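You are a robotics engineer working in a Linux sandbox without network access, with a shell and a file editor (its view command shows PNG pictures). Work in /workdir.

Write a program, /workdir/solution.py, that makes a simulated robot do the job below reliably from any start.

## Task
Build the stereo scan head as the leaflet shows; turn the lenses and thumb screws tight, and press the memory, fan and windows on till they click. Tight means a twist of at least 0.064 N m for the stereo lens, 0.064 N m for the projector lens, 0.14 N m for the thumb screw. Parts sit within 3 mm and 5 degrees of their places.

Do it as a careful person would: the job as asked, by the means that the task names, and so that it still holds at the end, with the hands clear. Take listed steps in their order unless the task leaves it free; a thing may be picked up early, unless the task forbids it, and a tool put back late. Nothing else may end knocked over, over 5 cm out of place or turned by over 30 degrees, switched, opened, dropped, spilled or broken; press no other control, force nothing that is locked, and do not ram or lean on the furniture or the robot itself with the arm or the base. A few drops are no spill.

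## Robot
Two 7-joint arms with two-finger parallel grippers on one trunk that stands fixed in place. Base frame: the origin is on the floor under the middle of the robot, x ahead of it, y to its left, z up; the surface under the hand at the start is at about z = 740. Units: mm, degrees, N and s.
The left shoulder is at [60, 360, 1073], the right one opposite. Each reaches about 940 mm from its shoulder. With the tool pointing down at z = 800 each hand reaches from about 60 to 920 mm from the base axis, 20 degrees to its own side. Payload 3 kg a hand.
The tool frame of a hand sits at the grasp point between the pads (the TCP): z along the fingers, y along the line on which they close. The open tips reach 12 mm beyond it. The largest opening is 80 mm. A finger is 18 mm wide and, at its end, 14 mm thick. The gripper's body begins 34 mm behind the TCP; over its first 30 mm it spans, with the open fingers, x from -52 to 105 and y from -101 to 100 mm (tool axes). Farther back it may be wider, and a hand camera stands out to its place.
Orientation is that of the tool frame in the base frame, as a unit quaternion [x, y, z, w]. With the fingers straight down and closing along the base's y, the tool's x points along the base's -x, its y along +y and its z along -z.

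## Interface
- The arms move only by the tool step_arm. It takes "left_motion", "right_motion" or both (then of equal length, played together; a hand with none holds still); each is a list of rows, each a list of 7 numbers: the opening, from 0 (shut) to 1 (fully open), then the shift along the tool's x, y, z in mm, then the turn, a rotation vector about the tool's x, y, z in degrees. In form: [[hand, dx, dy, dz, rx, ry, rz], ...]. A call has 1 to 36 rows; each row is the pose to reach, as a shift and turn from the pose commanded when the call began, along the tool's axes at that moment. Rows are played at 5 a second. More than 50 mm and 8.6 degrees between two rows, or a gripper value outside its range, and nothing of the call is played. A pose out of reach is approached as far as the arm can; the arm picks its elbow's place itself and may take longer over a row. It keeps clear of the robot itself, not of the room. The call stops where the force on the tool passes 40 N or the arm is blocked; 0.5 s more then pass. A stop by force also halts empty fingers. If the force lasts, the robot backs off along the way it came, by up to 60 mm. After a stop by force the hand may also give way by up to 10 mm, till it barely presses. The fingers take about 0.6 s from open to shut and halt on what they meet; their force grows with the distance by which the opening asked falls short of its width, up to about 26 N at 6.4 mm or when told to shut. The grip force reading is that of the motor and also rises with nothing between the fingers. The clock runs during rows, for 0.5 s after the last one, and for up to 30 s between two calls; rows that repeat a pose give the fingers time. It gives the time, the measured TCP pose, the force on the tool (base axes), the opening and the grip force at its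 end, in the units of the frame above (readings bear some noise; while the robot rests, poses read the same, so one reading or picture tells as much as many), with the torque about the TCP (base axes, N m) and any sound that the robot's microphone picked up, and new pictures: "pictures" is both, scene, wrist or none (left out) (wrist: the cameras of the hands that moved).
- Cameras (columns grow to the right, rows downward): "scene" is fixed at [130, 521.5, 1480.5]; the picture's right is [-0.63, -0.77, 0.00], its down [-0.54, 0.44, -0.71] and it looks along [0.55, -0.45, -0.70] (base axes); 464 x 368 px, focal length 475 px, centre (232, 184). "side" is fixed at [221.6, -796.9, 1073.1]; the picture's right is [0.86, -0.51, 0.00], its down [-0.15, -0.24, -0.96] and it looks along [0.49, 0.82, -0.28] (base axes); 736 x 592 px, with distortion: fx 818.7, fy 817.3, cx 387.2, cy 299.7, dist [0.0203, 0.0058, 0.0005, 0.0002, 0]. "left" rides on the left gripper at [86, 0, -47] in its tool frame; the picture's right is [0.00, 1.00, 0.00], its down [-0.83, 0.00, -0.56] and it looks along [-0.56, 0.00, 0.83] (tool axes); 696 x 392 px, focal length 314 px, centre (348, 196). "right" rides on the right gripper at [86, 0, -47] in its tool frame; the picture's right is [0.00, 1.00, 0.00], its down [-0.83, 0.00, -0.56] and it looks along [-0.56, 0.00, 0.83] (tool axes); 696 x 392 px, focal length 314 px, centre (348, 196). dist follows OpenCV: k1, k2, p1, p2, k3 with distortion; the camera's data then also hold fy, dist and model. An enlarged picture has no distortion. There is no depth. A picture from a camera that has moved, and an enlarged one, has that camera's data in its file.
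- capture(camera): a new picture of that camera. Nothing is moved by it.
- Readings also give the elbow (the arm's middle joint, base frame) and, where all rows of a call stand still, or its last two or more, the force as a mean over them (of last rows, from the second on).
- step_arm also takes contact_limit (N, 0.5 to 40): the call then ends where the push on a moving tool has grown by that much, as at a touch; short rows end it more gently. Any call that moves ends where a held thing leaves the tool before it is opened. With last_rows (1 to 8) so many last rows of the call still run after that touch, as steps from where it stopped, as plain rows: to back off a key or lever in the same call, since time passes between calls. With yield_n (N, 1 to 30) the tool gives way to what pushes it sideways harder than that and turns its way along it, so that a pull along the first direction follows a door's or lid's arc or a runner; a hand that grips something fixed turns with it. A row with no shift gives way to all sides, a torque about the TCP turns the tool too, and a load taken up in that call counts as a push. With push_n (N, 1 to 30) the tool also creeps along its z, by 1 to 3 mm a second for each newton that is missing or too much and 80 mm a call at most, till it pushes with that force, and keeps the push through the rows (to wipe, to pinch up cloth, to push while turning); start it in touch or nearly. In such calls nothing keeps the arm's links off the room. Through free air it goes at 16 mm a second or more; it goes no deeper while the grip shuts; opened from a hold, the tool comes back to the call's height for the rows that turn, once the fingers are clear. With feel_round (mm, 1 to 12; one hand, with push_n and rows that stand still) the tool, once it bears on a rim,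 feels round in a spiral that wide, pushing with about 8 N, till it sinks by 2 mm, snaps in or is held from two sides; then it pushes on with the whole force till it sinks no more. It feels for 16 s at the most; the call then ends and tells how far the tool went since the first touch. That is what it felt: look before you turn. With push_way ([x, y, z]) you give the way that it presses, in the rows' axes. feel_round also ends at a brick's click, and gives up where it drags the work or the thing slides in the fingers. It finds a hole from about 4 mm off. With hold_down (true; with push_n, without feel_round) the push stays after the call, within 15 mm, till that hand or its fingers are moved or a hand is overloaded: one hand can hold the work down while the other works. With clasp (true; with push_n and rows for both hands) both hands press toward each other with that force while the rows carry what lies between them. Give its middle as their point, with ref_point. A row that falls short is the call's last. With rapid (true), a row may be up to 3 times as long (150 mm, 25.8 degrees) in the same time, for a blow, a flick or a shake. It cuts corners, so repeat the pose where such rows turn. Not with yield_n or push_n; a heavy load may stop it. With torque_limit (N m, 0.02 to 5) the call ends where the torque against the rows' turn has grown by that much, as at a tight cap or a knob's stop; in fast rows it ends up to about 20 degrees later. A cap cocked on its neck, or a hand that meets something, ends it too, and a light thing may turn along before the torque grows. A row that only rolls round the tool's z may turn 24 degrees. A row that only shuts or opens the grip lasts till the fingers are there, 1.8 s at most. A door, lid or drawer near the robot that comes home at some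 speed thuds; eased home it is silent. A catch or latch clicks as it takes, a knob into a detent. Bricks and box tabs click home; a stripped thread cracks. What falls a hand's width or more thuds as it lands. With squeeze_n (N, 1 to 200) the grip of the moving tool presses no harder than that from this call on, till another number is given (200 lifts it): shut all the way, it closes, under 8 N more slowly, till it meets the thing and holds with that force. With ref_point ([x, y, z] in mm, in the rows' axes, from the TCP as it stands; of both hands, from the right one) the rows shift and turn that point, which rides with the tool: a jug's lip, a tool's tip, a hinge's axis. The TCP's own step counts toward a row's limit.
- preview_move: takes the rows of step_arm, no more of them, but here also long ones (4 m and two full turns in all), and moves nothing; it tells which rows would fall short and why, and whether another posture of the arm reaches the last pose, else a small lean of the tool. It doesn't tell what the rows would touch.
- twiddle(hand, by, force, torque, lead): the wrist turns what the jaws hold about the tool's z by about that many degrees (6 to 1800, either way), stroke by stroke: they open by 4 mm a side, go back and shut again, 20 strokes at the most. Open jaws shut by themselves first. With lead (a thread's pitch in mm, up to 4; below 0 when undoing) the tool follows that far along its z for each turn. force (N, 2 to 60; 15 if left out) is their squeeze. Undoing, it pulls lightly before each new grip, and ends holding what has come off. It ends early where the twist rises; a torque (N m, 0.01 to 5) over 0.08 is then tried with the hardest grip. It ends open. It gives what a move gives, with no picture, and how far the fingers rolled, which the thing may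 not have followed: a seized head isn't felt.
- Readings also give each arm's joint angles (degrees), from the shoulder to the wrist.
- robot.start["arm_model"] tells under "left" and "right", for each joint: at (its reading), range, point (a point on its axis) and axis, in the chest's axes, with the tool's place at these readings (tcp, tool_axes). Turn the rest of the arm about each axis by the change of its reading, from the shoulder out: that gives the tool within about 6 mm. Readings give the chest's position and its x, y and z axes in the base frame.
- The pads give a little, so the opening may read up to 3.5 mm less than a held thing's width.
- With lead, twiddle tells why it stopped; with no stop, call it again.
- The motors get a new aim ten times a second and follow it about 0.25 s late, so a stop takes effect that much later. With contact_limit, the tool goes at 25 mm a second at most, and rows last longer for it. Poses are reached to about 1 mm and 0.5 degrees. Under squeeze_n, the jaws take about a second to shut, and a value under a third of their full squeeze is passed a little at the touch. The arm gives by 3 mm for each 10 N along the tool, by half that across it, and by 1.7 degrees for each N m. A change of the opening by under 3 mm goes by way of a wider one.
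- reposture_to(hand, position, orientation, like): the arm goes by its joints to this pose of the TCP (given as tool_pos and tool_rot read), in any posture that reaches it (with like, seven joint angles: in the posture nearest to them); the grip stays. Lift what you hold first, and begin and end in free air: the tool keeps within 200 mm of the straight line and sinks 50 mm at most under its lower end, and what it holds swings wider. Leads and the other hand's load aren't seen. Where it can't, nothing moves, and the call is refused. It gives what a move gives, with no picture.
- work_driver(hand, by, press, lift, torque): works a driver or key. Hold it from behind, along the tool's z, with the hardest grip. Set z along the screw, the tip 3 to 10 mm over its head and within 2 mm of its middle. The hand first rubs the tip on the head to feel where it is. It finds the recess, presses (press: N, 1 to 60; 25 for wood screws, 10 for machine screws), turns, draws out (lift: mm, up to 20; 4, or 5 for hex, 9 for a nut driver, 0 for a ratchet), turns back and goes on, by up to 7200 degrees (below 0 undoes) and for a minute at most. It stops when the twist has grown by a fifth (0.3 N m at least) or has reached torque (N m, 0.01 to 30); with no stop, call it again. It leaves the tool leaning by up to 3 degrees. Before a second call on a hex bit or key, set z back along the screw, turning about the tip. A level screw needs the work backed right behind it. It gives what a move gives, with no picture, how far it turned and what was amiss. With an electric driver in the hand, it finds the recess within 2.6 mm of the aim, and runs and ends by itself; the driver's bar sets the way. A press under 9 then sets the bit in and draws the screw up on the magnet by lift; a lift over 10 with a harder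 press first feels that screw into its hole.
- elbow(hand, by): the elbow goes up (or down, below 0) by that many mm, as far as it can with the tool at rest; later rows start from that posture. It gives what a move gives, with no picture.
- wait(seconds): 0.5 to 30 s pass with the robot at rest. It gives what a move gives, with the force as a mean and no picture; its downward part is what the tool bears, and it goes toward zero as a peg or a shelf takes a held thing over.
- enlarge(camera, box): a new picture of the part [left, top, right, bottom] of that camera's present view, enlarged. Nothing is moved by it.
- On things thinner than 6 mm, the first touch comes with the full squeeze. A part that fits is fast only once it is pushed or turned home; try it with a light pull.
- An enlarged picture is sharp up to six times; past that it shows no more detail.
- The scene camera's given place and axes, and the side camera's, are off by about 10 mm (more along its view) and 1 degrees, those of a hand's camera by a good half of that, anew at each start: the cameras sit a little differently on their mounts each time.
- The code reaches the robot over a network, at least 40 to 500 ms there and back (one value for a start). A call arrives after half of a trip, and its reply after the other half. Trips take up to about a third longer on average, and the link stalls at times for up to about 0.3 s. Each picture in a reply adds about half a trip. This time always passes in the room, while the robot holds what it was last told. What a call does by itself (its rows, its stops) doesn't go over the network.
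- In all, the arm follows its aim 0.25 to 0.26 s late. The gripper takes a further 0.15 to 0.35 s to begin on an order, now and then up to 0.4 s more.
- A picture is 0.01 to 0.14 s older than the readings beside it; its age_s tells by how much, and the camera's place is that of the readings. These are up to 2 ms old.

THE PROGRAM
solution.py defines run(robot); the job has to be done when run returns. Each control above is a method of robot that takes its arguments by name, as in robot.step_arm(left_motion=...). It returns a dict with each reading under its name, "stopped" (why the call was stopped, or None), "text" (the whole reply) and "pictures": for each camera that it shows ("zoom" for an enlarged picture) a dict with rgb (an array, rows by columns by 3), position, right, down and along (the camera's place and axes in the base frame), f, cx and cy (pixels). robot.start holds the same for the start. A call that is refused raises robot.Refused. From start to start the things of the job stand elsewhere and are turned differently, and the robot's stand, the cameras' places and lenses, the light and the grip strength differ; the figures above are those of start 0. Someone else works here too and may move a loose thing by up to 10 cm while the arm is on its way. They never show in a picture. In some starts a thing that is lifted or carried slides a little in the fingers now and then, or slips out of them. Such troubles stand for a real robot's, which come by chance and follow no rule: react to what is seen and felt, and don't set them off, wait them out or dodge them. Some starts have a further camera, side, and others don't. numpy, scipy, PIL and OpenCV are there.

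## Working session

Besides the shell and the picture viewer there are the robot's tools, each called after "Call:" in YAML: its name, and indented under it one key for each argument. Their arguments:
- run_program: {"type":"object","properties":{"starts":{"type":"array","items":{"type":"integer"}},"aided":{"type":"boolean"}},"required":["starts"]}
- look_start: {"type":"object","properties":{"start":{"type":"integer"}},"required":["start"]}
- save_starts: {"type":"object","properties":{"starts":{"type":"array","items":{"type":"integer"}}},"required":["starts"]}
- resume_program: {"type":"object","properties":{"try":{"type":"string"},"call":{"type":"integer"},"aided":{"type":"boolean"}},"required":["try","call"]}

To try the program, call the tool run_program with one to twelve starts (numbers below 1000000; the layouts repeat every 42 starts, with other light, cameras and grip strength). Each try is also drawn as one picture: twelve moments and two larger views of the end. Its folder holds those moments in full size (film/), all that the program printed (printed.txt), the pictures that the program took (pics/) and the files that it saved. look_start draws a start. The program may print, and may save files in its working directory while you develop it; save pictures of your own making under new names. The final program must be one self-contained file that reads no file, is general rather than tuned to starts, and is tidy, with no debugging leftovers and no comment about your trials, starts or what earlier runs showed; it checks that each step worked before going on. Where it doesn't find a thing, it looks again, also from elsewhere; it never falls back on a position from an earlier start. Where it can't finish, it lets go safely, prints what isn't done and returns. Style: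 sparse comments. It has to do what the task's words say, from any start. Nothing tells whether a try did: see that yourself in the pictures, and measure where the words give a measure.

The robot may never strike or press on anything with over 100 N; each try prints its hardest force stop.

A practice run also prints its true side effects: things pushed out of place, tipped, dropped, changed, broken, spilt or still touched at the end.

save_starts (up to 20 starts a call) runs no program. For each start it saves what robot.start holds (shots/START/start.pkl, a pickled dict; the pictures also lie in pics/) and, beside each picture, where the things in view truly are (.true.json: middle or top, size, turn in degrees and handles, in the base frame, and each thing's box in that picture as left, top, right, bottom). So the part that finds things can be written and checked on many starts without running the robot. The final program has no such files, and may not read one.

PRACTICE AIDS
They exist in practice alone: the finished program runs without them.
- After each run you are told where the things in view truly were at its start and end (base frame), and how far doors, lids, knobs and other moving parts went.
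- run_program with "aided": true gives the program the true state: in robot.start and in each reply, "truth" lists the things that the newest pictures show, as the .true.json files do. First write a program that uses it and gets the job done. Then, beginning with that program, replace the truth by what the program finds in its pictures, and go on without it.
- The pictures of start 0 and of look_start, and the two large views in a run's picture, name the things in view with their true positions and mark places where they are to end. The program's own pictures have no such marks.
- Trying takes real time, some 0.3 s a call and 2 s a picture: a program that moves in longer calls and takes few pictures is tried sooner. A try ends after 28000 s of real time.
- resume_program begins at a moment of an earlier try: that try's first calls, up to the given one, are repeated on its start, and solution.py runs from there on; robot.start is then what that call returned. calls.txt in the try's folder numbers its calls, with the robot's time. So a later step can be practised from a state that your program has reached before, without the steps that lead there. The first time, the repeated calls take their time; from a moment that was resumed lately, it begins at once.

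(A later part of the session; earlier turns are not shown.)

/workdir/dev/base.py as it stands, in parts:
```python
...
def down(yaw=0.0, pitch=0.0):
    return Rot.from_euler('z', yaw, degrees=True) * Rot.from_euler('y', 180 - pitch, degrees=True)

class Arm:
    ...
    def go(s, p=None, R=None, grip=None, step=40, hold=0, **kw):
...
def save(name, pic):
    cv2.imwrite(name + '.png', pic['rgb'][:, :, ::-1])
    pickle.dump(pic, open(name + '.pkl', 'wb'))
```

```bash
cd /workdir/runs/002_start0; ls -R; cat calls.txt; cut -c1-400 printed.txt
```

```text
.:
a0.pkl
a0.png
a1.pkl
a1.png
calls.txt
film
film.png
pics
printed.txt
solution.py

./film:
00_0s.png
01_0s.png
02_0s.png
03_5s.png
04_5s.png
05_5s.png
06_5s.png
07_5s.png
08_5s.png
09_9s.png
10_9s.png
11_9s.png

./pics:
000_left.json
000_left.png
000_right.json
000_right.png
000_scene.json
000_scene.png
000_side.json
000_side.png
002_left.json
002_left.png
003_zoom.json
003_zoom.png
005_zoom.json
005_zoom.png
006_zoom.json
006_zoom.png
007_zoom.json
007_zoom.png
008_zoom.json
008_zoom.png
009_zoom.json
009_zoom.png
010_zoom.json
010_zoom.png
011_zoom.json
011_zoom.png
012_zoom.json
012_zoom.png
1 1.8 s step_arm
2 4.7 s step_arm
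3 5.2 s enlarge
4 5.6 s enlarge
5 6.0 s enlarge
6 6.4 s enlarge
7 6.8 s enlarge
8 7.2 s enlarge
9 7.7 s enlarge
10 8.1 s enlarge
11 8.5 s enlarge
dict_keys(['stopped', 'text', 'clock', 'left_tool_pos', 'left_tool_rot', 'left_wrist_force', 'left_wrist_torque', 'left_width', 'left_gripper_force', 'left_joint angles', 'left_elbow', 'right_tool_pos', 'right_tool_rot', 'right_wrist_force', 'right_wrist_torque', 'right_width', 'right_gripper_force', 'right_joint angles', 'right_elbow', 'chest position', 'chest axes', 'truth', 'pictures', 'arm_mod
clock: 4.7
left_tool_pos: [779.7, -0.9, 1002.7]
left_tool_rot: [0.069, 0.974, -0.015, 0.216]
left_wrist_force: [-0.3, -0.5, -0.3]
left_mean force: [0.72, -0.12, -0.07]
left_wrist_torque: [0.0, -0.01, -0.01]
left_width: 80.0
left_gripper_force: 0.0
left_joint angles: [24.3, 39.5, 4.4, 78.4, -16.9, 39.5, 30.0]
left_elbow: [299.3, 244.4, 1261.9]
right_tool_pos: [560.4, -401.8, 1050.9]
right_tool_rot: [0.0, 1.0, 0.0, 0.0]
right_wrist_force: [-0.2, 0.8, 0.0]
right_mean force: [0.11, 0.03, -0.34]
right_wrist_torque: [0.04, 0.01, 0.04]
right_width: 79.8
right_gripper_force: 0.1
right_joint angles: [0.0, -6.4, -4.6, 129.2, -0.6, 57.3, -4.2]
right_elbow: [106.0, -368.6, 1396.3]
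left joints allow a turn about the tool's z of: [250.0, -110.0]
chest position: [0.2, 0.2, 1073.2]
chest axes: [[1.0, 0.0, 0.0], [0.0, 1.0, 0.0], [0.0, 0.0, 1.0]]
{'stopped': None, 'clock': 4.7, 'left_tool_pos': [779.7, -0.9, 1002.7], 'left_tool_rot': [0.069, 0.974, -0.015, 0.216], 'left_wrist_force': [-0.3, -0.5, -0.3], 'left_mean force': [0.72, -0.12, -0.07], 'left_wrist_torque': [0.0, -0.01, -0.01], 'left_width': 80.0, 'left_gripper_force': 0.0, 'left_joint angles': [24.3, 39.5, 4.4, 78.4, -16.9, 39.5, 30.0], 'left_elbow': [299.3, 244.4, 1261.9], 'right_
1.31 times; it has an f, cx and cy of its own
{'position': array([ 682.6,   13.3, 1010.6]), 'right': array([ 1.408e-01,  9.901e-01, -6.000e-04]), 'down': array([ 0.5062, -0.0715,  0.8595]), 'along': array([ 0.8509, -0.1213, -0.5111]), 'f': 410.5, 'cx': 345.4, 'cy': 256.1, 'age_s': 0.107} (392, 696, 3)
(392, 696, 3) None
(392, 696, 3) None
(392, 696, 3) None
(392, 696, 3) None
(392, 696, 3) None
(392, 696, 3) None
(392, 696, 3) None
(392, 696, 3) None
```

View /workdir/runs/002_start0/film.png

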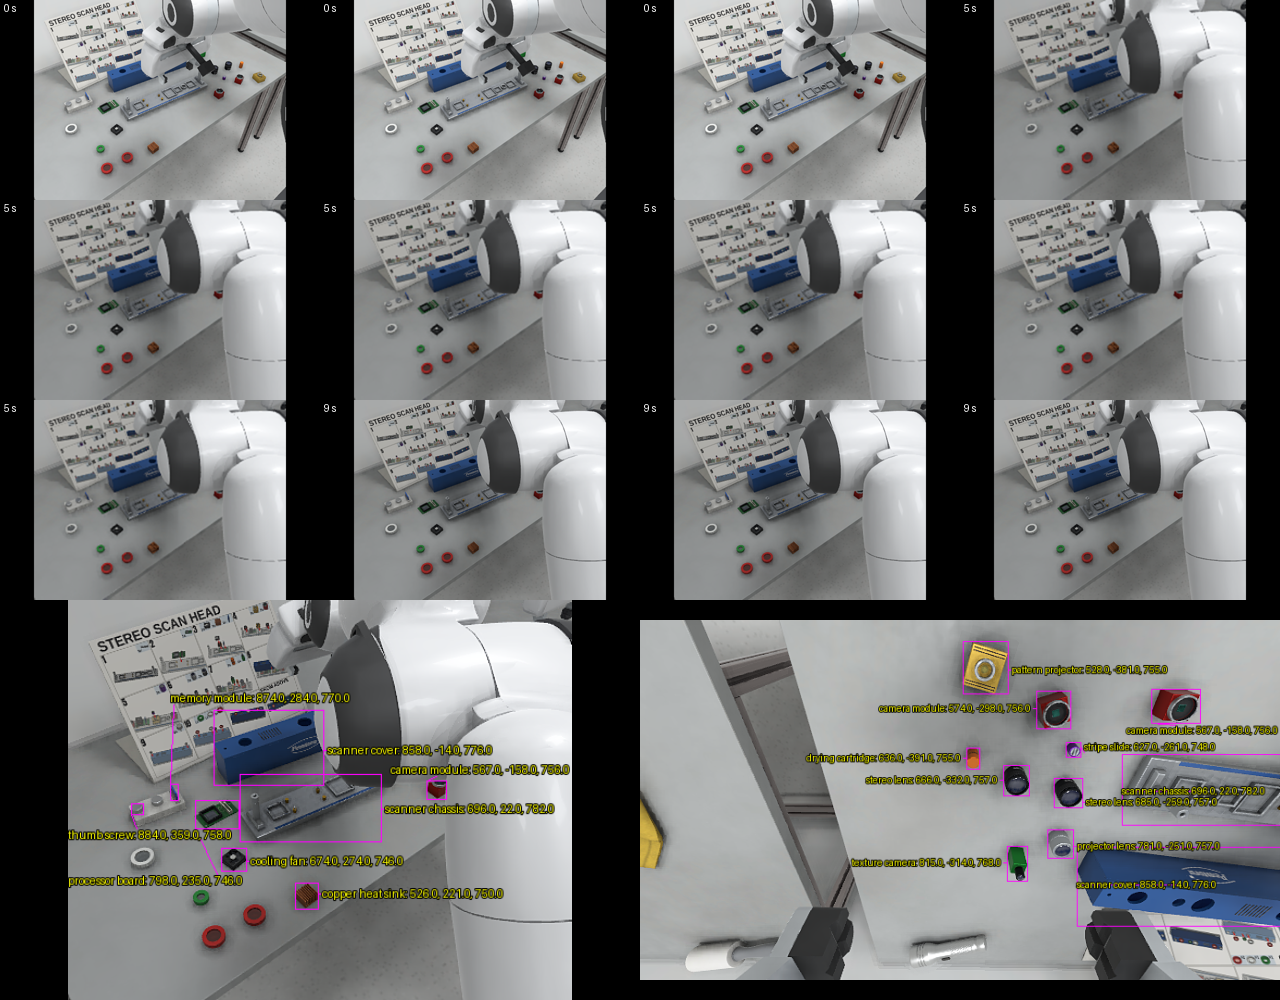

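```bash
cd /workdir/runs/002_start0; python3 -c "
import cv2
a=cv2.imread('a0.png'); cv2.imwrite('/tmp/m.png',cv2.resize(a[::-1,::-1],None,fx=2,fy=2,interpolation=cv2.INTER_CUBIC))"
```

```text
(no output)
```

View /tmp/m.png

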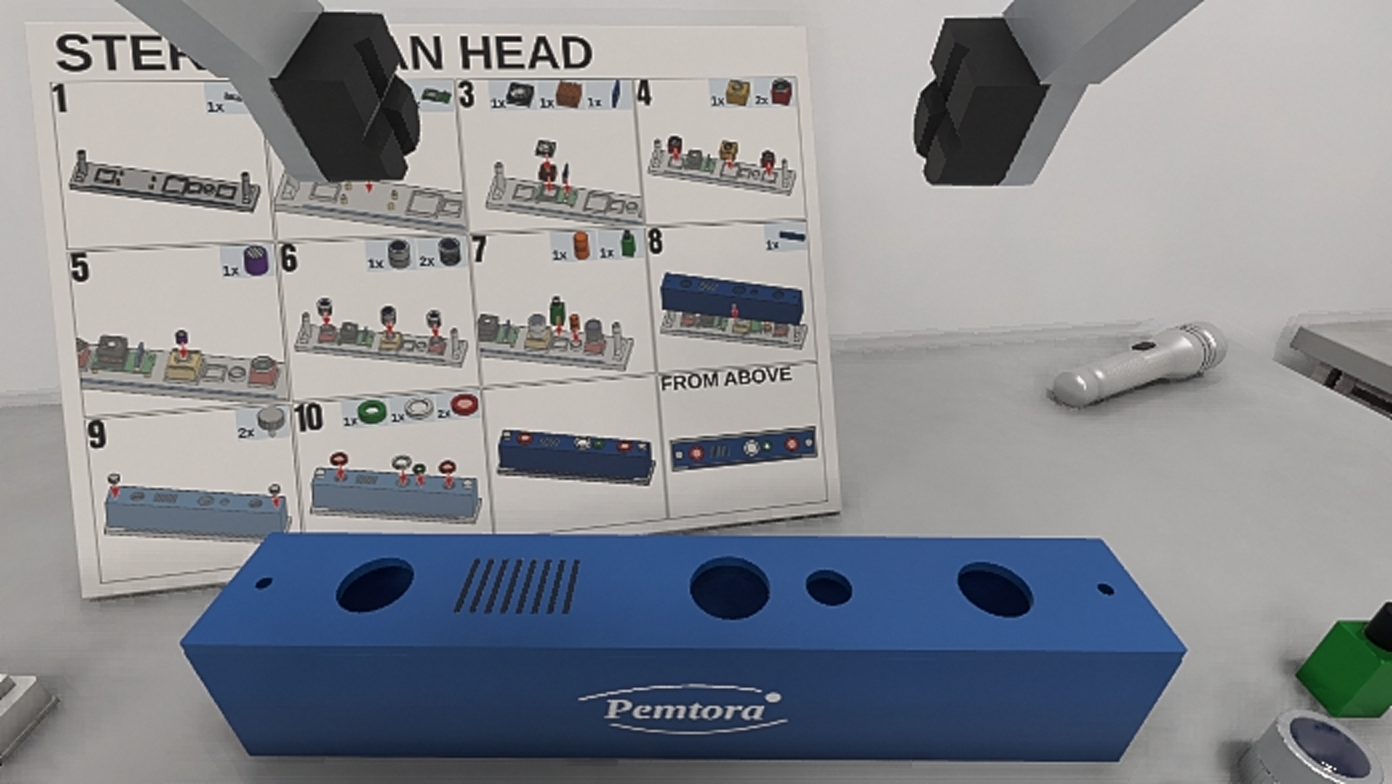

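```bash
cd /workdir; cat dev/base.py > solution.py; cat >> solution.py <<'EOF'

def run(robot):
    L, Rr = Arm(robot, 'left'), Arm(robot, 'right')
    r = Rr.go([560, -400, 1050], down())
    r = L.go([780, 0, 1000], down(-8, 25), hold=2, pictures='wrist')
    cs = {1:(165,165),2:(370,165),3:(555,150),4:(725,150),5:(180,330),6:(380,315),7:(565,305),8:(735,295),9:(195,490),10:(395,470),11:(580,455),12:(745,435)}
    for k,(X,Y) in cs.items():
        x,y=(1392-X)/2,(784-Y)/2
        z = robot.enlarge(camera='left', box=[x-60,y-48,x+60,y+48])
        save('s%02d'%k, z['pictures']['zoom'])
    r = L.go([780, 90, 1000], down(-8, 25), hold=2, pictures='wrist')
    save('b0', r['pictures']['left'])
    for k,(X,Y) in {1:(165+200,165),2:(370+190,165)}.items():
        x,y=(1392-X)/2,(784-Y)/2
        z = robot.enlarge(camera='left', box=[x-60,y-48,x+60,y+48])
        save('t%02d'%k, z['pictures']['zoom'])
EOF
```

```text
(no output)
```

Call:
run_program:
  starts: [0]
  aided: true

```text
start 0: the program ran to its end; ended at 14 s after 17 calls; force stops 0; side effects: none; picture: runs/003_start0/film.png
truly, at the start (base frame, mm): scanner chassis middle [696.0, 22.0, 782.0], turned -97.0 degrees; processor board middle [798.0, 235.0, 746.0], turned -90.0 degrees; copper heat sink middle [526.0, 221.0, 750.0], turned -88.0 degrees; camera module middle [567.0, -158.0, 756.0], turned -91.0 degrees; camera module middle [574.0, -298.0, 756.0], turned -72.0 degrees; pattern projector middle [528.0, -381.0, 755.0], turned -105.0 degrees; stripe slide middle [627.0, -261.0, 748.0], turned -71.0 degrees; texture camera middle [815.0, -314.0, 768.0], turned -99.0 degrees; drying cartridge middle [636.0, -391.0, 755.0], turned -91.0 degrees; scanner cover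 middle [858.0, -14.0, 776.0], turned -99.0 degrees; cooling fan middle [674.0, 274.0, 746.0], turned -79.0 degrees; memory module middle [874.0, 284.0, 770.0], turned -98.0 degrees; stereo lens middle [685.0, -259.0, 757.0], turned -107.0 degrees; stereo lens middle [666.0, -332.0, 757.0], turned -110.0 degrees; projector lens middle [781.0, -251.0, 757.0], turned -111.0 degrees; thumb screw middle [884.0, 359.0, 758.0], turned -98.0 degrees
truly, at the end (base frame, mm): scanner chassis middle [696.0, 22.0, 782.0], turned -97.0 degrees; processor board middle [798.0, 235.0, 746.0], turned -90.0 degrees; copper heat sink middle [526.0, 221.0, 750.0], turned -88.0 degrees; camera module middle [567.0, -158.0, 756.0], turned -91.0 degrees; camera module middle [574.0, -298.0, 756.0], turned -72.0 degrees; pattern projector middle [528.0, -381.0, 755.0], turned -105.0 degrees; stripe slide middle [627.0, -261.0, 748.0], turned -71.0 degrees; texture camera middle [815.0, -314.0, 768.0], turned -99.0 degrees; drying cartridge middle [636.0, -391.0, 755.0], turned -91.0 degrees; scanner cover middle [858.0, -14.0, 776.0], turned -99.0 degrees; cooling fan middle [674.0, 274.0, 746.0], turned -79.0 degrees; memory module middle [874.0, 284.0, 770.0], turned -98.0 degrees; stereo lens middle [685.0, -259.0, 757.0], turned -107.0 degrees; stereo lens middle [666.0, -332.0, 757.0], turned -110.0 degrees; projector lens middle [781.0, -251.0, 757.0], turned -111.0 degrees; thumb screw middle [884.0, 359.0, 758.0], turned -98.0 degrees
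```

```bash
cd /workdir; cat > dev/mont.py <<'EOF'
import sys, cv2, numpy as np
def mont(files, cols=2, flip=False, scale=1.0, out='/tmp/m.png', label=True):
    ims=[]
    for f in files:
        a=cv2.imread(f) if isinstance(f,str) else f
        if flip: a=a[::-1,::-1].copy()
        if scale!=1: a=cv2.resize(a,None,fx=scale,fy=scale,interpolation=cv2.INTER_CUBIC if scale>1 else cv2.INTER_AREA)
        if label and isinstance(f,str): cv2.putText(a,f.split('/')[-1][:-4],(4,14),0,0.5,(0,0,255),1)
        ims.append(a)
    h=max(a.shape[0] for a in ims); w=max(a.shape[1] for a in ims)
    rows=(len(ims)+cols-1)//cols
    W=np.zeros((rows*h,cols*w,3),np.uint8)
    for i,a in enumerate(ims): W[(i//cols)*h:(i//cols)*h+a.shape[0],(i%cols)*w:(i%cols)*w+a.shape[1]]=a
    cv2.imwrite(out,W)
if __name__=='__main__':
    import argparse
    ap=argparse.ArgumentParser(); ap.add_argument('files',nargs='+'); ap.add_argument('-c',type=int,default=2); ap.add_argument('-f',action='store_true'); ap.add_argument('-s',type=float,default=1); ap.add_argument('-o',default='/tmp/m.png')
    a=ap.parse_args(); mont(a.files,a.c,a.f,a.s,a.o)
EOF
d=$(ls -d runs/* | tail -1); python3 dev/mont.py -f $d/t01.png $d/t02.png $d/s03.png $d/s04.png $d/s05.png $d/s06.png; python3 dev/mont.py -f -o /tmp/m2.png $d/s07.png $d/s08.png $d/s09.png $d/s10.png $d/s11.png $d/s12.png
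```

```text
(no output)
```

View /tmp/m.png

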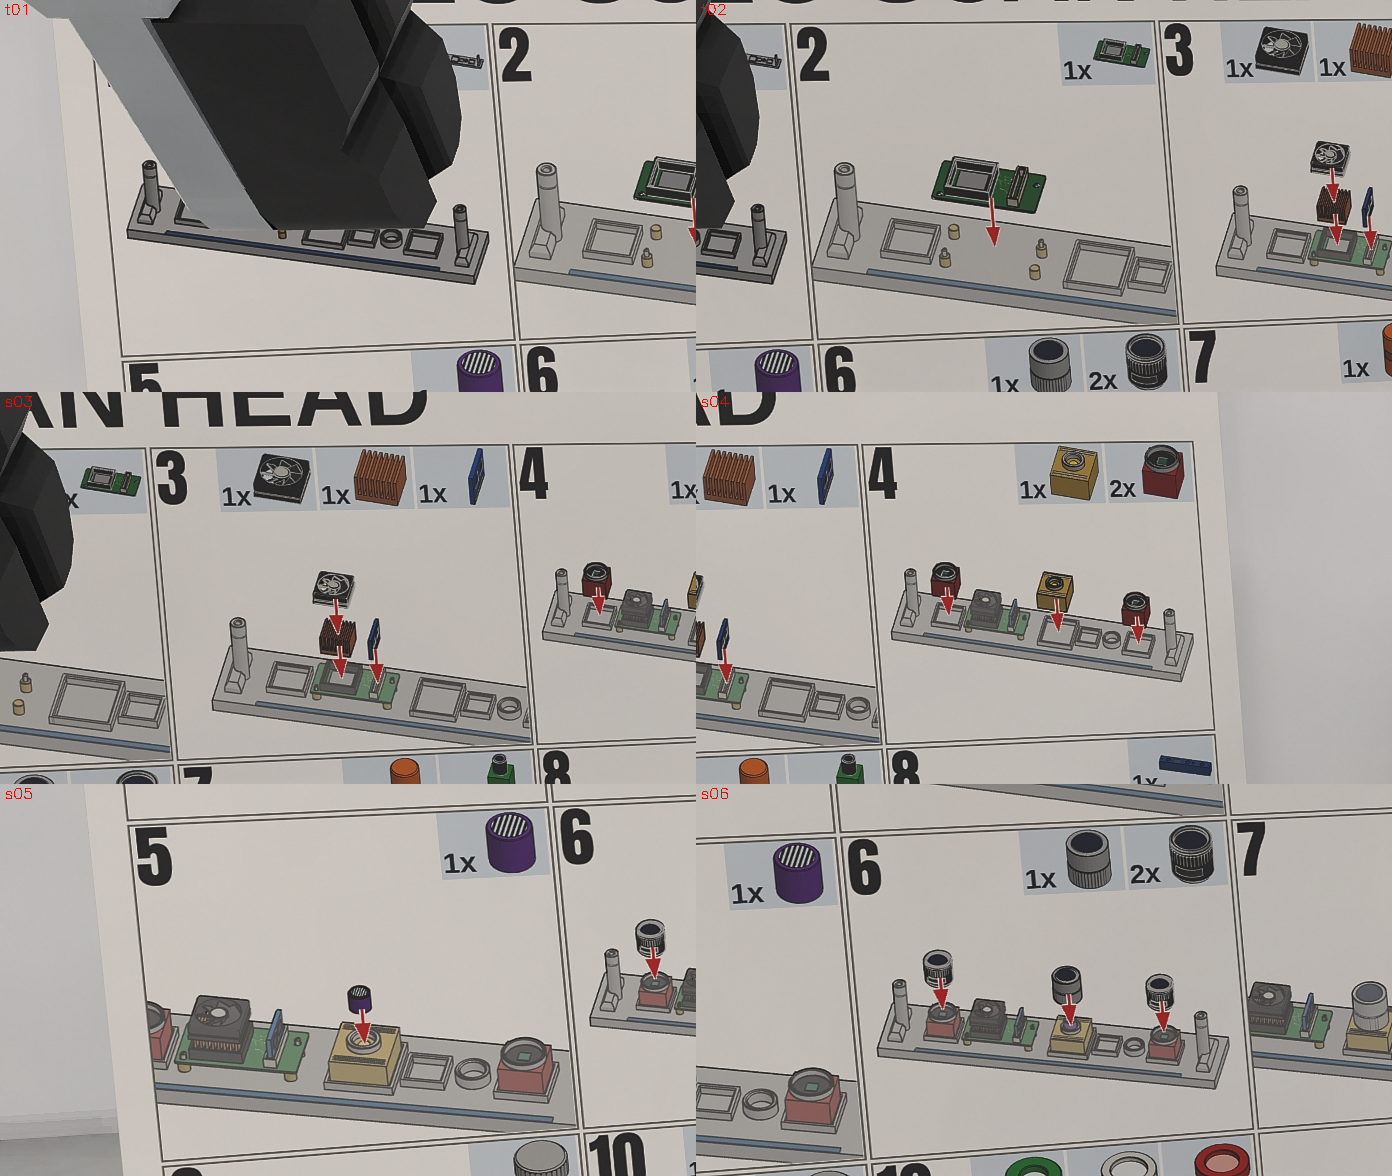

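View /tmp/m2.png

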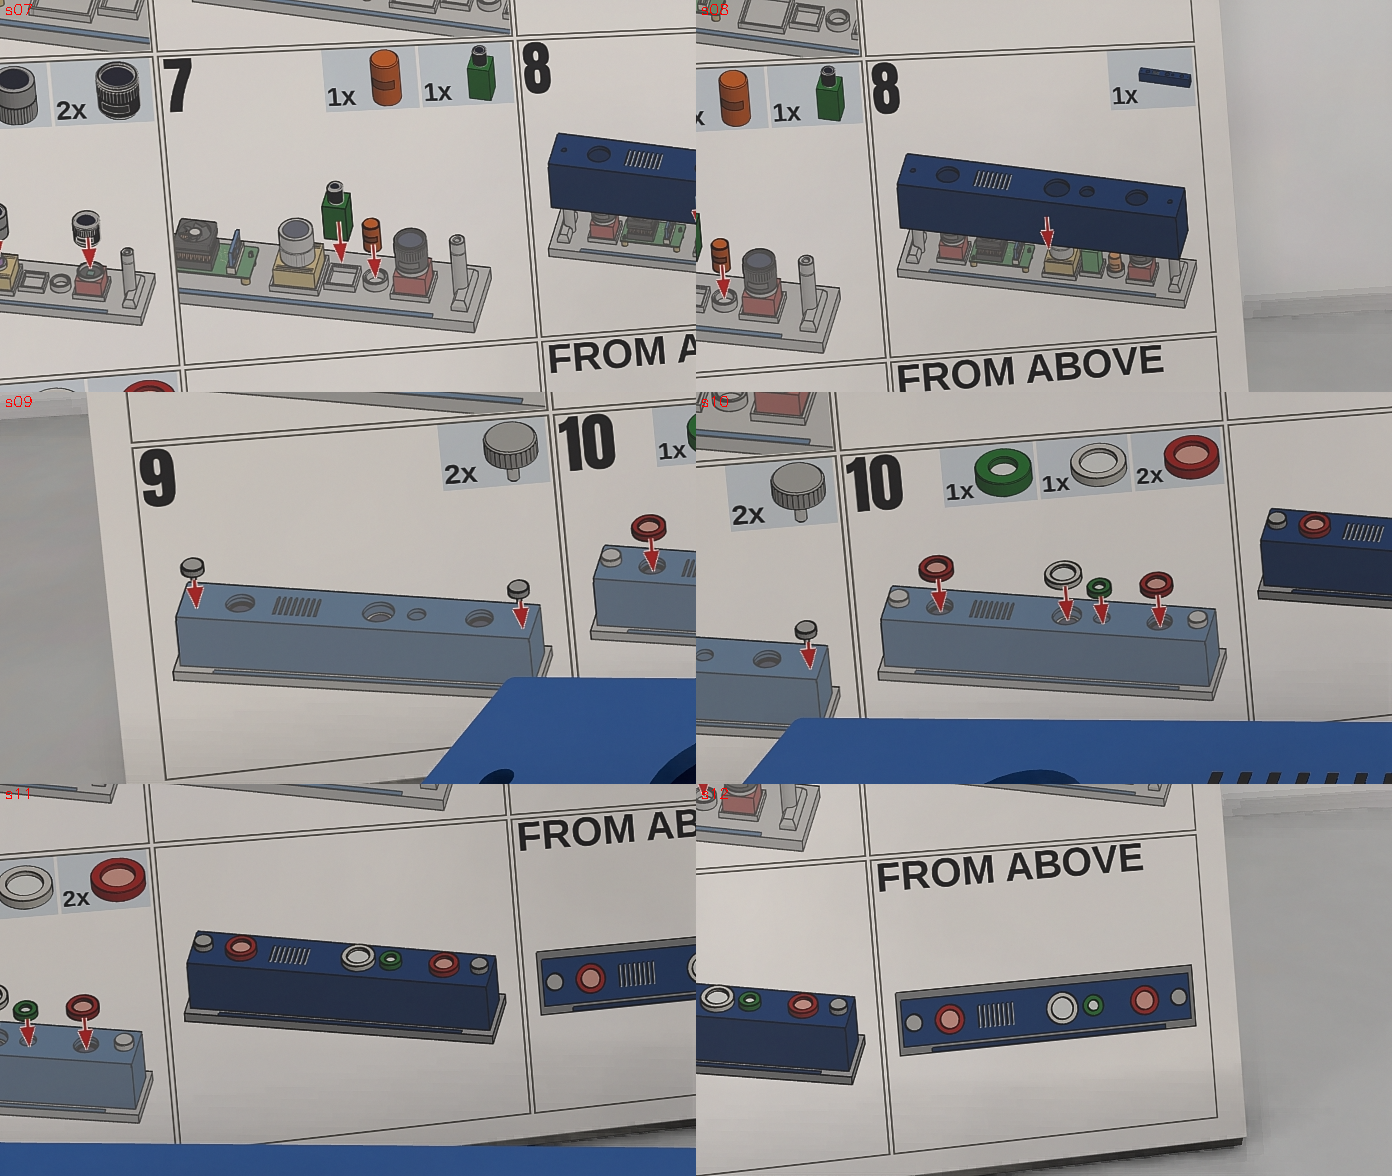

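```bash
cd /workdir; python3 -c "
import json,glob,pickle,numpy as np
from collections import defaultdict
D=defaultdict(list)
for s in range(20):
    th={}
    for f in glob.glob(f'shots/{s}/pics/*.true.json'):
        for t in json.load(open(f))['things']:
            th[(t['name'],tuple(t['centre']))]=t
    for t in th.values(): D[t['name']].append(t['centre']+[t['yaw']]+t['size'])
    st=pickle.load(open(f'shots/{s}/start.pkl','rb'))
    P=st['pictures']
    print(s,st['left_tool_pos'],st['right_tool_pos'],st['left_tool_rot'],st['chest position'],{c:(p['f'],p['rgb'].shape[:2],p['cx'],p['cy']) for c,p in P.items() if c in('left','right')}, 'side' in P, 'dist' in P['left'])
for k,v in D.items():
    v=np.array(v); print(k,len(v),v.min(0),v.max(0))
"
```

```text
0 [496.4, 161.6, 1066.3] [598.1, -220.4, 1035.5] [0.0, 1.0, 0.0, 0.0] [0.2, 0.3, 1073.2] {'right': (314.2, (392, 696), 348.0, 196.0), 'left': (314.2, (392, 696), 348.0, 196.0)} True False
1 [547.2, 221.6, 1071.5] [574.2, -368.0, 1103.5] [0.0, 1.0, 0.0, 0.0] [-0.0, -0.1, 1073.0] {'right': (314.2, (392, 696), 348.0, 196.0), 'left': (314.2, (392, 696), 348.0, 196.0)} True False
2 [522.1, 235.3, 1013.6] [622.6, -294.6, 1084.7] [0.0, 1.0, 0.0, 0.0] [-0.1, 0.1, 1073.1] {'right': (314.2, (392, 696), 348.0, 196.0), 'left': (314.2, (392, 696), 348.0, 196.0)} True False
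3 [530.0, 198.1, 1065.2] [625.9, -278.1, 1008.5] [0.0, 1.0, 0.0, 0.0] [0.1, 0.0, 1073.0] {'right': (314.2, (392, 696), 348.0, 196.0), 'left': (314.2, (392, 696), 348.0, 196.0)} True False
4 [580.7, 276.4, 1013.4] [584.2, -231.4, 1041.6] [0.0, 1.0, 0.0, 0.0] [0.1, 0.0, 1073.1] {'right': (314.2, (392, 696), 348.0, 196.0), 'left': (314.2, (392, 696), 348.0, 196.0)} True False
5 [543.7, 227.0, 1088.4] [555.6, -193.1, 1061.1] [0.0, 1.0, 0.0, 0.0] [0.0, -0.0, 1073.0] {'right': (314.2, (392, 696), 348.0, 196.0), 'left': (314.2, (392, 696), 348.0, 196.0)} True False
6 [552.6, 210.6, 1003.2] [608.7, -299.0, 1037.7] [0.0, 1.0, 0.0, 0.0] [0.2, 0.0, 1073.0] {'right': (314.2, (392, 696), 348.0, 196.0), 'left': (314.2, (392, 696), 348.0, 196.0)} True False
7 [644.3, 193.6, 1038.9] [438.3, -290.5, 1022.1] [0.0, 1.0, 0.0, 0.0] [0.1, -0.1, 1073.1] {'right': (314.2, (392, 696), 348.0, 196.0), 'left': (314.2, (392, 696), 348.0, 196.0)} True False
8 [622.2, 254.7, 1104.1] [514.6, -217.1, 1096.7] [0.0, 1.0, 0.0, 0.0] [-0.1, 0.0, 1072.9] {'right': (314.2, (392, 696), 348.0, 196.0), 'left': (314.2, (392, 696), 348.0, 196.0)} True False
9 [477.4, 228.4, 1088.8] [504.2, -210.1, 1097.7] [0.0, 1.0, 0.0, 0.0] [0.0, -0.1, 1073.2] {'right': (314.2, (392, 696), 348.0, 196.0), 'left': (314.2, (392, 696), 348.0, 196.0)} True False
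10 [502.7, 146.7, 1007.3] [606.1, -308.8, 1028.7] [0.0, 1.0, 0.0, 0.0] [-0.0, -0.0, 1072.9] {'right': (314.2, (392, 696), 348.0, 196.0), 'left': (314.2, (392, 696), 348.0, 196.0)} True False
11 [604.1, 260.0, 1084.6] [527.8, -236.1, 1078.1] [0.0, 1.0, 0.0, 0.0] [0.1, 0.1, 1073.0] {'right': (314.2, (392, 696), 348.0, 196.0), 'left': (314.2, (392, 696), 348.0, 196.0)} True False
12 [622.0, 221.4, 1006.4] [487.1, -280.9, 1098.7] [0.001, 1.0, 0.0, 0.0] [-0.2, 0.1, 1073.3] {'right': (314.2, (392, 696), 348.0, 196.0), 'left': (314.2, (392, 696), 348.0, 196.0)} True False
13 [575.9, 304.6, 1040.3] [563.8, -282.5, 1044.5] [0.0, 1.0, 0.0, 0.0] [-0.1, 0.0, 1072.9] {'right': (314.2, (392, 696), 348.0, 196.0), 'left': (314.2, (392, 696), 348.0, 196.0)} True False
14 [486.6, 167.4, 1027.8] [478.1, -187.2, 1022.0] [0.001, 1.0, 0.0, 0.0] [-0.1, -0.0, 1073.1] {'right': (314.2, (392, 696), 348.0, 196.0), 'left': (314.2, (392, 696), 348.0, 196.0)} True False
15 [582.9, 253.5, 1085.4] [593.1, -228.3, 999.5] [0.0, 1.0, 0.0, 0.0] [0.1, -0.1, 1072.8] {'right': (314.2, (392, 696), 348.0, 196.0), 'left': (314.2, (392, 696), 348.0, 196.0)} True False
16 [577.3, 147.3, 1103.1] [467.3, -215.0, 1002.1] [0.0, 1.0, 0.0, 0.0] [-0.0, -0.1, 1073.1] {'right': (314.2, (392, 696), 348.0, 196.0), 'left': (314.2, (392, 696), 348.0, 196.0)} True False
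17 [507.1, 203.1, 1015.3] [525.5, -277.1, 1094.2] [0.001, 1.0, 0.0, -0.001] [-0.2, -0.1, 1073.0] {'right': (314.2, (392, 696), 348.0, 196.0), 'left': (314.2, (392, 696), 348.0, 196.0)} True False
18 [659.2, 148.0, 1090.4] [642.4, -275.1, 1001.8] [0.0, 1.0, 0.0, 0.0] [0.0, -0.1, 1073.3] {'right': (314.2, (392, 696), 348.0, 196.0), 'left': (314.2, (392, 696), 348.0, 196.0)} True False
19 [634.2, 189.1, 1068.9] [502.2, -193.8, 1021.7] [0.0, 1.0, 0.0, 0.0] [-0.2, -0.2, 1073.1] {'right': (314.2, (392, 696), 348.0, 196.0), 'left': (314.2, (392, 696), 348.0, 196.0)} True False
scanner chassis 20 [ 649.  -21.  782. -106.  380.   78.   84.] [718.  29. 782. -76. 380.  78.  84.]
processor board 20 [ 582.  135.  746. -111.   78.   42.   11.] [798. 311. 746. -51.  78.  42.  11.]
copper heat sink 20 [ 520.  112.  750. -116.   28.   28.   20.] [615. 260. 750. -63.  28.  28.  20.]
camera module 40 [ 515. -342.  756. -127.   30.   30.   32.] [ 689. -109.  756.  -56.   30.   30.   32.]
pattern projector 20 [ 528. -445.  755. -123.   38.   42.   30.] [ 690. -375.  755.  -55.   38.   42.   30.]
stripe slide 20 [ 532. -424.  748. -125.   14.   14.   15.] [ 769. -261.  748.  -53.   14.   14.   15.]
texture camera 20 [ 591. -340.  768. -128.   22.   22.   57.] [ 847. -215.  768.  -53.   22.   22.   57.]
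drying cartridge 20 [ 603. -430.  755. -129.   16.   16.   30.] [ 851. -267.  755.  -58.   16.   16.   30.]
scanner cover 20 [ 808. -106.  776. -105.  369.   58.   73.] [863.  42. 776. -73. 369.  58.  73.]
cooling fan 20 [ 518.  187.  746. -120.   33.   33.   13.] [674. 338. 746. -57.  33.  33.  13.]
memory module 20 [ 811.  171.  770. -127.    3.   32.   24.] [880. 314. 770. -58.   3.  32.  24.]
stereo lens 40 [ 525. -346.  757. -123.   30.   29.   34.] [ 794. -109.  757.  -55.   30.   29.   34.]
projector lens 20 [ 605. -266.  757. -111.   31.   31.   34.] [ 824. -126.  757.  -51.   31.   31.   34.]
thumb screw 20 [ 806.  246.  758. -127.   22.   21.   26.] [907. 390. 758. -58.  22.  21.  26.]
```

```bash
cd /workdir; cat dev/base.py > solution.py; cat >> solution.py <<'EOF'

def proj(pic, P):
    d = np.array(P) - pic['position']
    z = d @ pic['along']
    return pic['cx'] + pic['f'] * (d @ pic['right']) / z, pic['cy'] + pic['f'] * (d @ pic['down']) / z, z

def zoom(robot, cam, pic, P, half, name):
    x, y, z = proj(pic, P)
    h = half * pic['f'] / z
    r = robot.enlarge(camera=cam, box=[max(0,x - h), max(0,y - h), min(696,x + h), min(392,y + h)])
    save(name, r['pictures']['zoom'])

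def run(robot):
    L, Rr = Arm(robot, 'left'), Arm(robot, 'right')
    Rr.go([560, -400, 1050], down())
    def view(A, P, dist, pitch, yaw=0):
        R = down(yaw, pitch)
        cam = np.array(P) - dist * R.apply([-0.563, 0, 0.826])
        r = A.go(cam - R.apply([86, 0, -47]), R, hold=3, pictures='wrist')
        print(r['stopped'], A.p, A.mp, (A.R.inv()*A.mR).as_rotvec(degrees=True))
        return r['pictures'][A.side]
    c, s = math.cos(math.radians(-97)), math.sin(math.radians(-97))
    for pitch, tag in ((-34, 'top'), (10, 'obl')):
        for i, u in enumerate((-140, -60, 20, 100, 150)):
            P = [696 + c * u, 22 + s * u, 755]
            p = view(L, P, 200 if pitch < 0 else 220, pitch, -7)
            save(f'ch_{tag}{i}', p)
            zoom(robot, 'left', p, P, 35, f'chz_{tag}{i}')
    for pitch, tag in ((-34, 'top'), (10, 'obl')):
        for n, P, h in (('board', [798, 235, 746], 30), ('sink', [526, 221, 750], 25), ('fan', [674, 274, 746], 25), ('rack', [879, 322, 760], 40), ('wins', [560, 330, 745], 35), ('wing', [640, 360, 745], 35), ('winw', [775, 400, 745], 35)):
            p = view(L, P, 190, pitch)
            save(f'{n}_{tag}', p)
            zoom(robot, 'left', p, P, h, f'{n}z_{tag}')
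    L.go([560, 400, 1050], down())
    for pitch, tag in ((-34, 'top'), (10, 'obl')):
        for t in robot.start['truth']:
            if t['centre'][1] < -100:
                n = t['name'].replace(' ', '') + str(int(t['centre'][0]))
                p = view(Rr, t['centre'], 200, pitch)
                save(f'{n}_{tag}', p)
                zoom(robot, 'right', p, t['centre'], 28, f'{n}z_{tag}')
EOF
```

```text
(no output)
```

Call:
run_program:
  starts: [0]
  aided: true

```text
start 0: the program ran to its end; ended at 128 s after 86 calls; force stops 0; side effects: none; picture: runs/004_start0/film.png
truly, at the start (base frame, mm): scanner chassis middle [696.0, 22.0, 782.0], turned -97.0 degrees; processor board middle [798.0, 235.0, 746.0], turned -90.0 degrees; copper heat sink middle [526.0, 221.0, 750.0], turned -88.0 degrees; camera module middle [567.0, -158.0, 756.0], turned -91.0 degrees; camera module middle [574.0, -298.0, 756.0], turned -72.0 degrees; pattern projector middle [528.0, -381.0, 755.0], turned -105.0 degrees; stripe slide middle [627.0, -261.0, 748.0], turned -71.0 degrees; texture camera middle [815.0, -314.0, 768.0], turned -99.0 degrees; drying cartridge middle [636.0, -391.0, 755.0], turned -91.0 degrees; scanner cover middle [858.0, -14.0, 776.0], turned -99.0 degrees; cooling fan middle [674.0, 274.0, 746.0], turned -79.0 degrees; memory module middle [874.0, 284.0, 770.0], turned -98.0 degrees; stereo lens middle [685.0, -259.0, 757.0], turned -107.0 degrees; stereo lens middle [666.0, -332.0, 757.0], turned -110.0 degrees; projector lens middle [781.0, -251.0, 757.0], turned -111.0 degrees; thumb screw middle [884.0, 359.0, 758.0], turned -98.0 degrees
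truly, at the end (base frame, mm): scanner chassis middle [696.0, 22.0, 782.0], turned -97.0 degrees; processor board middle [798.0, 235.0, 746.0], turned -90.0 degrees; copper heat sink middle [526.0, 221.0, 750.0], turned -88.0 degrees; camera module middle [567.0, -158.0, 756.0], turned -91.0 degrees; camera module middle [574.0, -298.0, 756.0], turned -72.0 degrees; pattern projector middle [528.0, -381.0, 755.0], turned -105.0 degrees; stripe slide middle [627.0, -261.0, 748.0], turned -71.0 degrees; texture camera middle [815.0, -314.0, 768.0], turned -99.0 degrees; drying cartridge middle [636.0, -391.0, 755.0], turned -91.0 degrees; scanner cover middle [858.0, -14.0, 776.0], turned -99.0 degrees; cooling fan middle [674.0, 274.0, 746.0], turned -79.0 degrees; memory module middle [874.0, 284.0, 770.0], turned -98.0 degrees; stereo lens middle [685.0, -259.0, 757.0], turned -107.0 degrees; stereo lens middle [666.0, -332.0, 757.0], turned -110.0 degrees; projector lens middle [781.0, -251.0, 757.0], turned -111.0 degrees; thumb screw middle [884.0, 359.0, 758.0], turned -98.0 degrees
0.27322271]
None [634.25770077 274.         850.62836208] [501.4 433.5 810.8] [  0.8312172  -13.31654514   0.27326765]
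None [839.25770077 322.         864.62836208] [695.2 484.  871.3] [  0.8312172  -13.31654514   0.27326765]
None [520.25770077 330.         849.62836208] [389.5 495.1 784.1] [  0.8310805  -13.42879024   0.27322271]
None [600.25770077 360.         849.62836208] [468.1 522.8 802.6] [  0.8312172  -13.31654514   0.27326765]
None [735.25770077 400.         849.62836208] [600.3 561.1 833.3] [  0.8312172  -13.31654514   0.27326765]
None [ 611.04420176 -158.          868.86677231] [ 612.2 -158.4  869.5] [ 0.10962828 -0.03053493  0.03351673]
None [ 618.04420176 -298.          868.86677231] [ 618.9 -298.5  867.9] [ 0.10962828 -0.03053493  0.03351673]
None [ 572.04420176 -381.          867.86677231] [ 572.5 -381.7  868.4] [ 0.10962828 -0.03053493  0.03351673]
None [ 671.04420176 -261.          860.86677231] [ 672.7 -257.4  861.8] [ 0.10962828 -0.03053493  0.03351673]
None [ 859.04420176 -314.          880.86677231] [ 732.2 -276.5  869.4] [ 0.10952349 -0.06399043  0.03348469]
None [ 680.04420176 -391.          867.86677231] [ 550.  -355.7  857.2] [ 0.10952349 -0.06399043  0.03348469]
None [ 729.04420176 -259.          869.86677231] [ 599.9 -221.8  855.9] [ 0.10952349 -0.06399043  0.03348469]
None [ 710.04420176 -332.          869.86677231] [ 581.4 -295.3  856.2] [ 0.10962828 -0.03053493  0.03351673]
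None [ 825.04420176 -251.          869.86677231] [ 697.3 -215.1  854.6] [ 0.10962828 -0.03053493  0.03351673]
None [ 520.27889917 -158.          867.78523488] [ 392.  -121.6  851. ] [0.         0.01583767 0.        ]
None [ 527.27889917 -298.          867.78523488] [ 398.3 -262.   853. ] [0.00998938 0.01583766 0.11417916]
None [ 481.27889917 -381.          866.78523488] [ 355.4 -350.2  851.7] [0.00998938 0.01583766 0.11417916]
None [ 580.27889917 -261.          859.78523488] [ 452.1 -227.9  845.5] [0.00998938 0.01583766 0.11417916]
None [ 768.27889917 -314.          879.78523488] [ 638.4 -277.2  865.1] [0.         0.01583767 0.        ]
None [ 589.27889917 -391.          866.78523488] [ 458.4 -357.1  851.2] [0.00998938 0.01583766 0.11417916]
None [ 638.27889917 -259.          868.78523488] [ 509.8 -224.7  854. ] [0.         0.01583767 0.        ]
None [ 619.27889917 -332.          868.78523488] [ 490.8 -295.3  854.5] [0.         0.01583767 0.        ]
None [ 734.27889917 -251.          868.78523488] [ 607.9 -213.2  851.9] [0.         0.01583767 0.        ]
```

```bash
cd /workdir/runs/004_start0; head -30 printed.txt
```

```text
None [756.77761104 155.58882328 867.86677231] [724.1 157.2 895.2] [ 0.25955382 -4.40624604 -1.00679389]
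None [747.02806356  76.18513115 867.86677231] [721.1 148.  896. ] [ 0.25955382 -4.40624604 -1.00679389]
None [737.27851609  -3.21856098 867.86677231] [718.4 139.4 894.2] [ 0.25955382 -4.40624604 -1.00679389]
None [727.52896862 -82.62225311 867.86677231] [715.2 129.1 894.3] [ 0.25955382 -4.40624604 -1.00679389]
None [ 721.43550145 -132.2495607   867.86677231] [712.4 120.2 894.1] [ 0.12148212 -4.26147018 -0.92271273]
None [652.83529391 168.35133505 881.09898048] [637.2 418.4 899.7] [-0.49494609 -4.59987061 -0.7093734 ]
None [643.08574644  88.94764292 881.09898048] [631.4 338.4 898.9] [-0.48802757 -4.48635748 -0.7100641 ]
None [633.33619897   9.54395079 881.09898048] [622.1 259.  901.9] [-0.48802757 -4.48635748 -0.7100641 ]
None [623.58665149 -69.85974135 881.09898048] [615.2 182.1 899. ] [-0.48802757 -4.48635748 -0.7100641 ]
None [ 617.49318432 -119.48704893  881.09898048] [610.5 130.2 898.8] [-0.48802757 -4.48635748 -0.7100641 ]
None [842.09274991 235.         848.87066591] [785.6 414.6 884.9] [  0.17070592 -13.49244348   1.01303147]
None [570.09274991 221.         852.87066591] [521.3 405.3 828.3] [  0.31419394 -13.6052525    0.93697859]
None [718.09274991 274.         848.87066591] [665.5 455.4 855.8] [  0.38120841 -13.37983587   0.71694874]
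None [923.09274991 322.         862.87066591] [778.1 483.8 892.6] [  0.38137363 -13.60536158   0.71725948]
None [604.09274991 330.         847.87066591] [473.5 493.7 800.9] [  0.38129113 -13.49257865   0.71710431]
None [684.09274991 360.         847.87066591] [549.1 523.2 821.6] [  0.38129113 -13.49257865   0.71710431]
None [819.09274991 400.         847.87066591] [682.  560.2 852. ] [  0.38129113 -13.49257865   0.71710431]
None [758.25770077 235.         850.62836208] [619.5 398.5 839.9] [  0.8310805  -13.42879024   0.27322271]
None [486.25770077 221.         854.62836208] [353.1 386.6 778.9] [  0.8310805  -13.42879024   0.27322271]
None [634.25770077 274.         850.62836208] [501.4 433.5 810.8] [  0.8312172  -13.31654514   0.27326765]
None [839.25770077 322.         864.62836208] [695.2 484.  871.3] [  0.8312172  -13.31654514   0.27326765]
None [520.25770077 330.         849.62836208] [389.5 495.1 784.1] [  0.8310805  -13.42879024   0.27322271]
None [600.25770077 360.         849.62836208] [468.1 522.8 802.6] [  0.8312172  -13.31654514   0.27326765]
None [735.25770077 400.         849.62836208] [600.3 561.1 833.3] [  0.8312172  -13.31654514   0.27326765]
None [ 611.04420176 -158.          868.86677231] [ 612.2 -158.4  869.5] [ 0.10962828 -0.03053493  0.03351673]
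None [ 618.04420176 -298.          868.86677231] [ 618.9 -298.5  867.9] [ 0.10962828 -0.03053493  0.03351673]
None [ 572.04420176 -381.          867.86677231] [ 572.5 -381.7  868.4] [ 0.10962828 -0.03053493  0.03351673]
None [ 671.04420176 -261.          860.86677231] [ 672.7 -257.4  861.8] [ 0.10962828 -0.03053493  0.03351673]
None [ 859.04420176 -314.          880.86677231] [ 732.2 -276.5  869.4] [ 0.10952349 -0.06399043  0.03348469]
None [ 680.04420176 -391.          867.86677231] [ 550.  -355.7  857.2] [ 0.10952349 -0.06399043  0.03348469]
```

```bash
cd /workdir; cat > dev/base.py <<'EOF'
import math
import pickle
import numpy as np
import cv2
from scipy.spatial.transform import Rotation as Rot

def down(yaw=0.0, pitch=0.0):
    return Rot.from_euler('z', yaw, degrees=True) * Rot.from_euler('y', 180 - pitch, degrees=True)

class Arm:
    def __init__(s, robot, side):
        s.robot, s.side = robot, side
        s.read(robot.start)
        s.grip = min(1.0, robot.start[side + '_width'] / 80)
    def read(s, r):
        s.r = r
        s.p = np.array(r[s.side + '_tool_pos'], float)
        s.R = Rot.from_quat(r[s.side + '_tool_rot'])
    def go(s, p=None, R=None, grip=None, step=40, hold=0, **kw):
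        p = s.p if p is None else np.array(p, float)
        R = s.R if R is None else R
        g = s.grip if grip is None else grip
        d = s.R.inv().apply(p - s.p)
        rv = (s.R.inv() * R).as_rotvec(degrees=True)
        n = max(1, int(math.ceil(max(np.linalg.norm(d) / step, np.linalg.norm(rv) / 8))))
        rows = [[g] + list(d * k / n) + list(rv * k / n) for k in range(1, n + 1)]
        rows += [rows[-1]] * hold
        r = s.robot.step_arm(**{s.side + '_motion': [[float(x) for x in w] for w in rows]}, **kw)
        s.grip = g
        s.read(r)
        return r

def save(name, pic, A=None):
    cv2.imwrite(name + '.png', pic['rgb'][:, :, ::-1])
    if A is not None:
        pic = dict(pic, tp=A.p, tq=A.R.as_quat(), side=A.side, joints=A.r[A.side + '_joint angles'])
    pickle.dump(pic, open(name + '.pkl', 'wb'))

def proj(pic, P):
    d = np.array(P) - pic['position']
    z = d @ pic['along']
    return pic['cx'] + pic['f'] * (d @ pic['right']) / z, pic['cy'] + pic['f'] * (d @ pic['down']) / z, z

def zoom(A, pic, P, half, name):
    x, y, z = proj(pic, P)
    h = half * pic['f'] / z
    r = A.robot.enlarge(camera=A.side, box=[max(0,x - h), max(0,y - h), min(696,x + h), min(392,y + h)])
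    save(name, r['pictures']['zoom'], A)
EOF
cat dev/base.py > solution.py; cat >> solution.py <<'EOF'

def run(robot):
    L, Rr = Arm(robot, 'left'), Arm(robot, 'right')
    Rr.go([560, -400, 1050], down())
    def view(A, P, h, ang, yaw=0):
        R = down(yaw)
        cam = np.array(P) + [0, 0, h] + R.apply([h * math.tan(math.radians(ang)), 0, 0])
        p = cam - R.apply([86, 0, -47])
        r = A.go(p, R, hold=3, pictures='wrist')
        print(r['stopped'], np.round(p), np.round(A.p - p, 1), np.round((R.inv()*A.R).as_rotvec(degrees=True), 2), r[A.side + '_joint angles'], [l for l in r['text'].split('\n') if not l.startswith(('left_', 'right_', 'chest', 'clock'))])
        return r['pictures'][A.side]
    c, s = math.cos(math.radians(-97)), math.sin(math.radians(-97))
    for yaw, ang, tag in ((-7, 14, 'a'), (-7, 45, 'b'), (-97, 25, 'c'), (-7, 30, None), (83, 25, 'd')):
        for i, u in enumerate((-150, -70, 20, 90, 150)):
            P = [696 + c * u, 22 + s * u, 755]
            p = view(L, P, 165, ang, yaw)
            if tag is None: break
            save(f'ch_{tag}{i}', p, L)
            zoom(L, p, P, 36, f'chz_{tag}{i}')
    for yaw, ang, tag in ((0, 14, 'a'), (0, 48, 'b'), (-90, 35, 'c')):
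        for n, P, h in (('board', [798, 235, 746], 30), ('sink', [526, 221, 750], 25), ('fan', [674, 274, 746], 25), ('rack', [879, 322, 760], 40), ('winr', [545, 320, 745], 30), ('wing', [640, 358, 745], 30), ('winw', [775, 400, 745], 30)):
            if n == 'rack' and tag == 'a': ang = 25
            p = view(L, P, 150, ang, yaw)
            save(f'{n}_{tag}', p, L)
            zoom(L, p, P, h, f'{n}z_{tag}')
    L.go([560, 400, 1050], down())
    for yaw, ang, tag in ((0, 14, 'a'), (0, 50, 'b'), (90, 35, 'c')):
        for t in robot.start['truth']:
            if t['centre'][1] < -100:
                n = t['name'].replace(' ', '') + str(int(t['centre'][0]))
                p = view(Rr, t['centre'], 150, ang, yaw)
                save(f'{n}_{tag}', p, Rr)
                zoom(Rr, p, t['centre'], 30, f'{n}z_{tag}')
EOF
```

```text
(no output)
```

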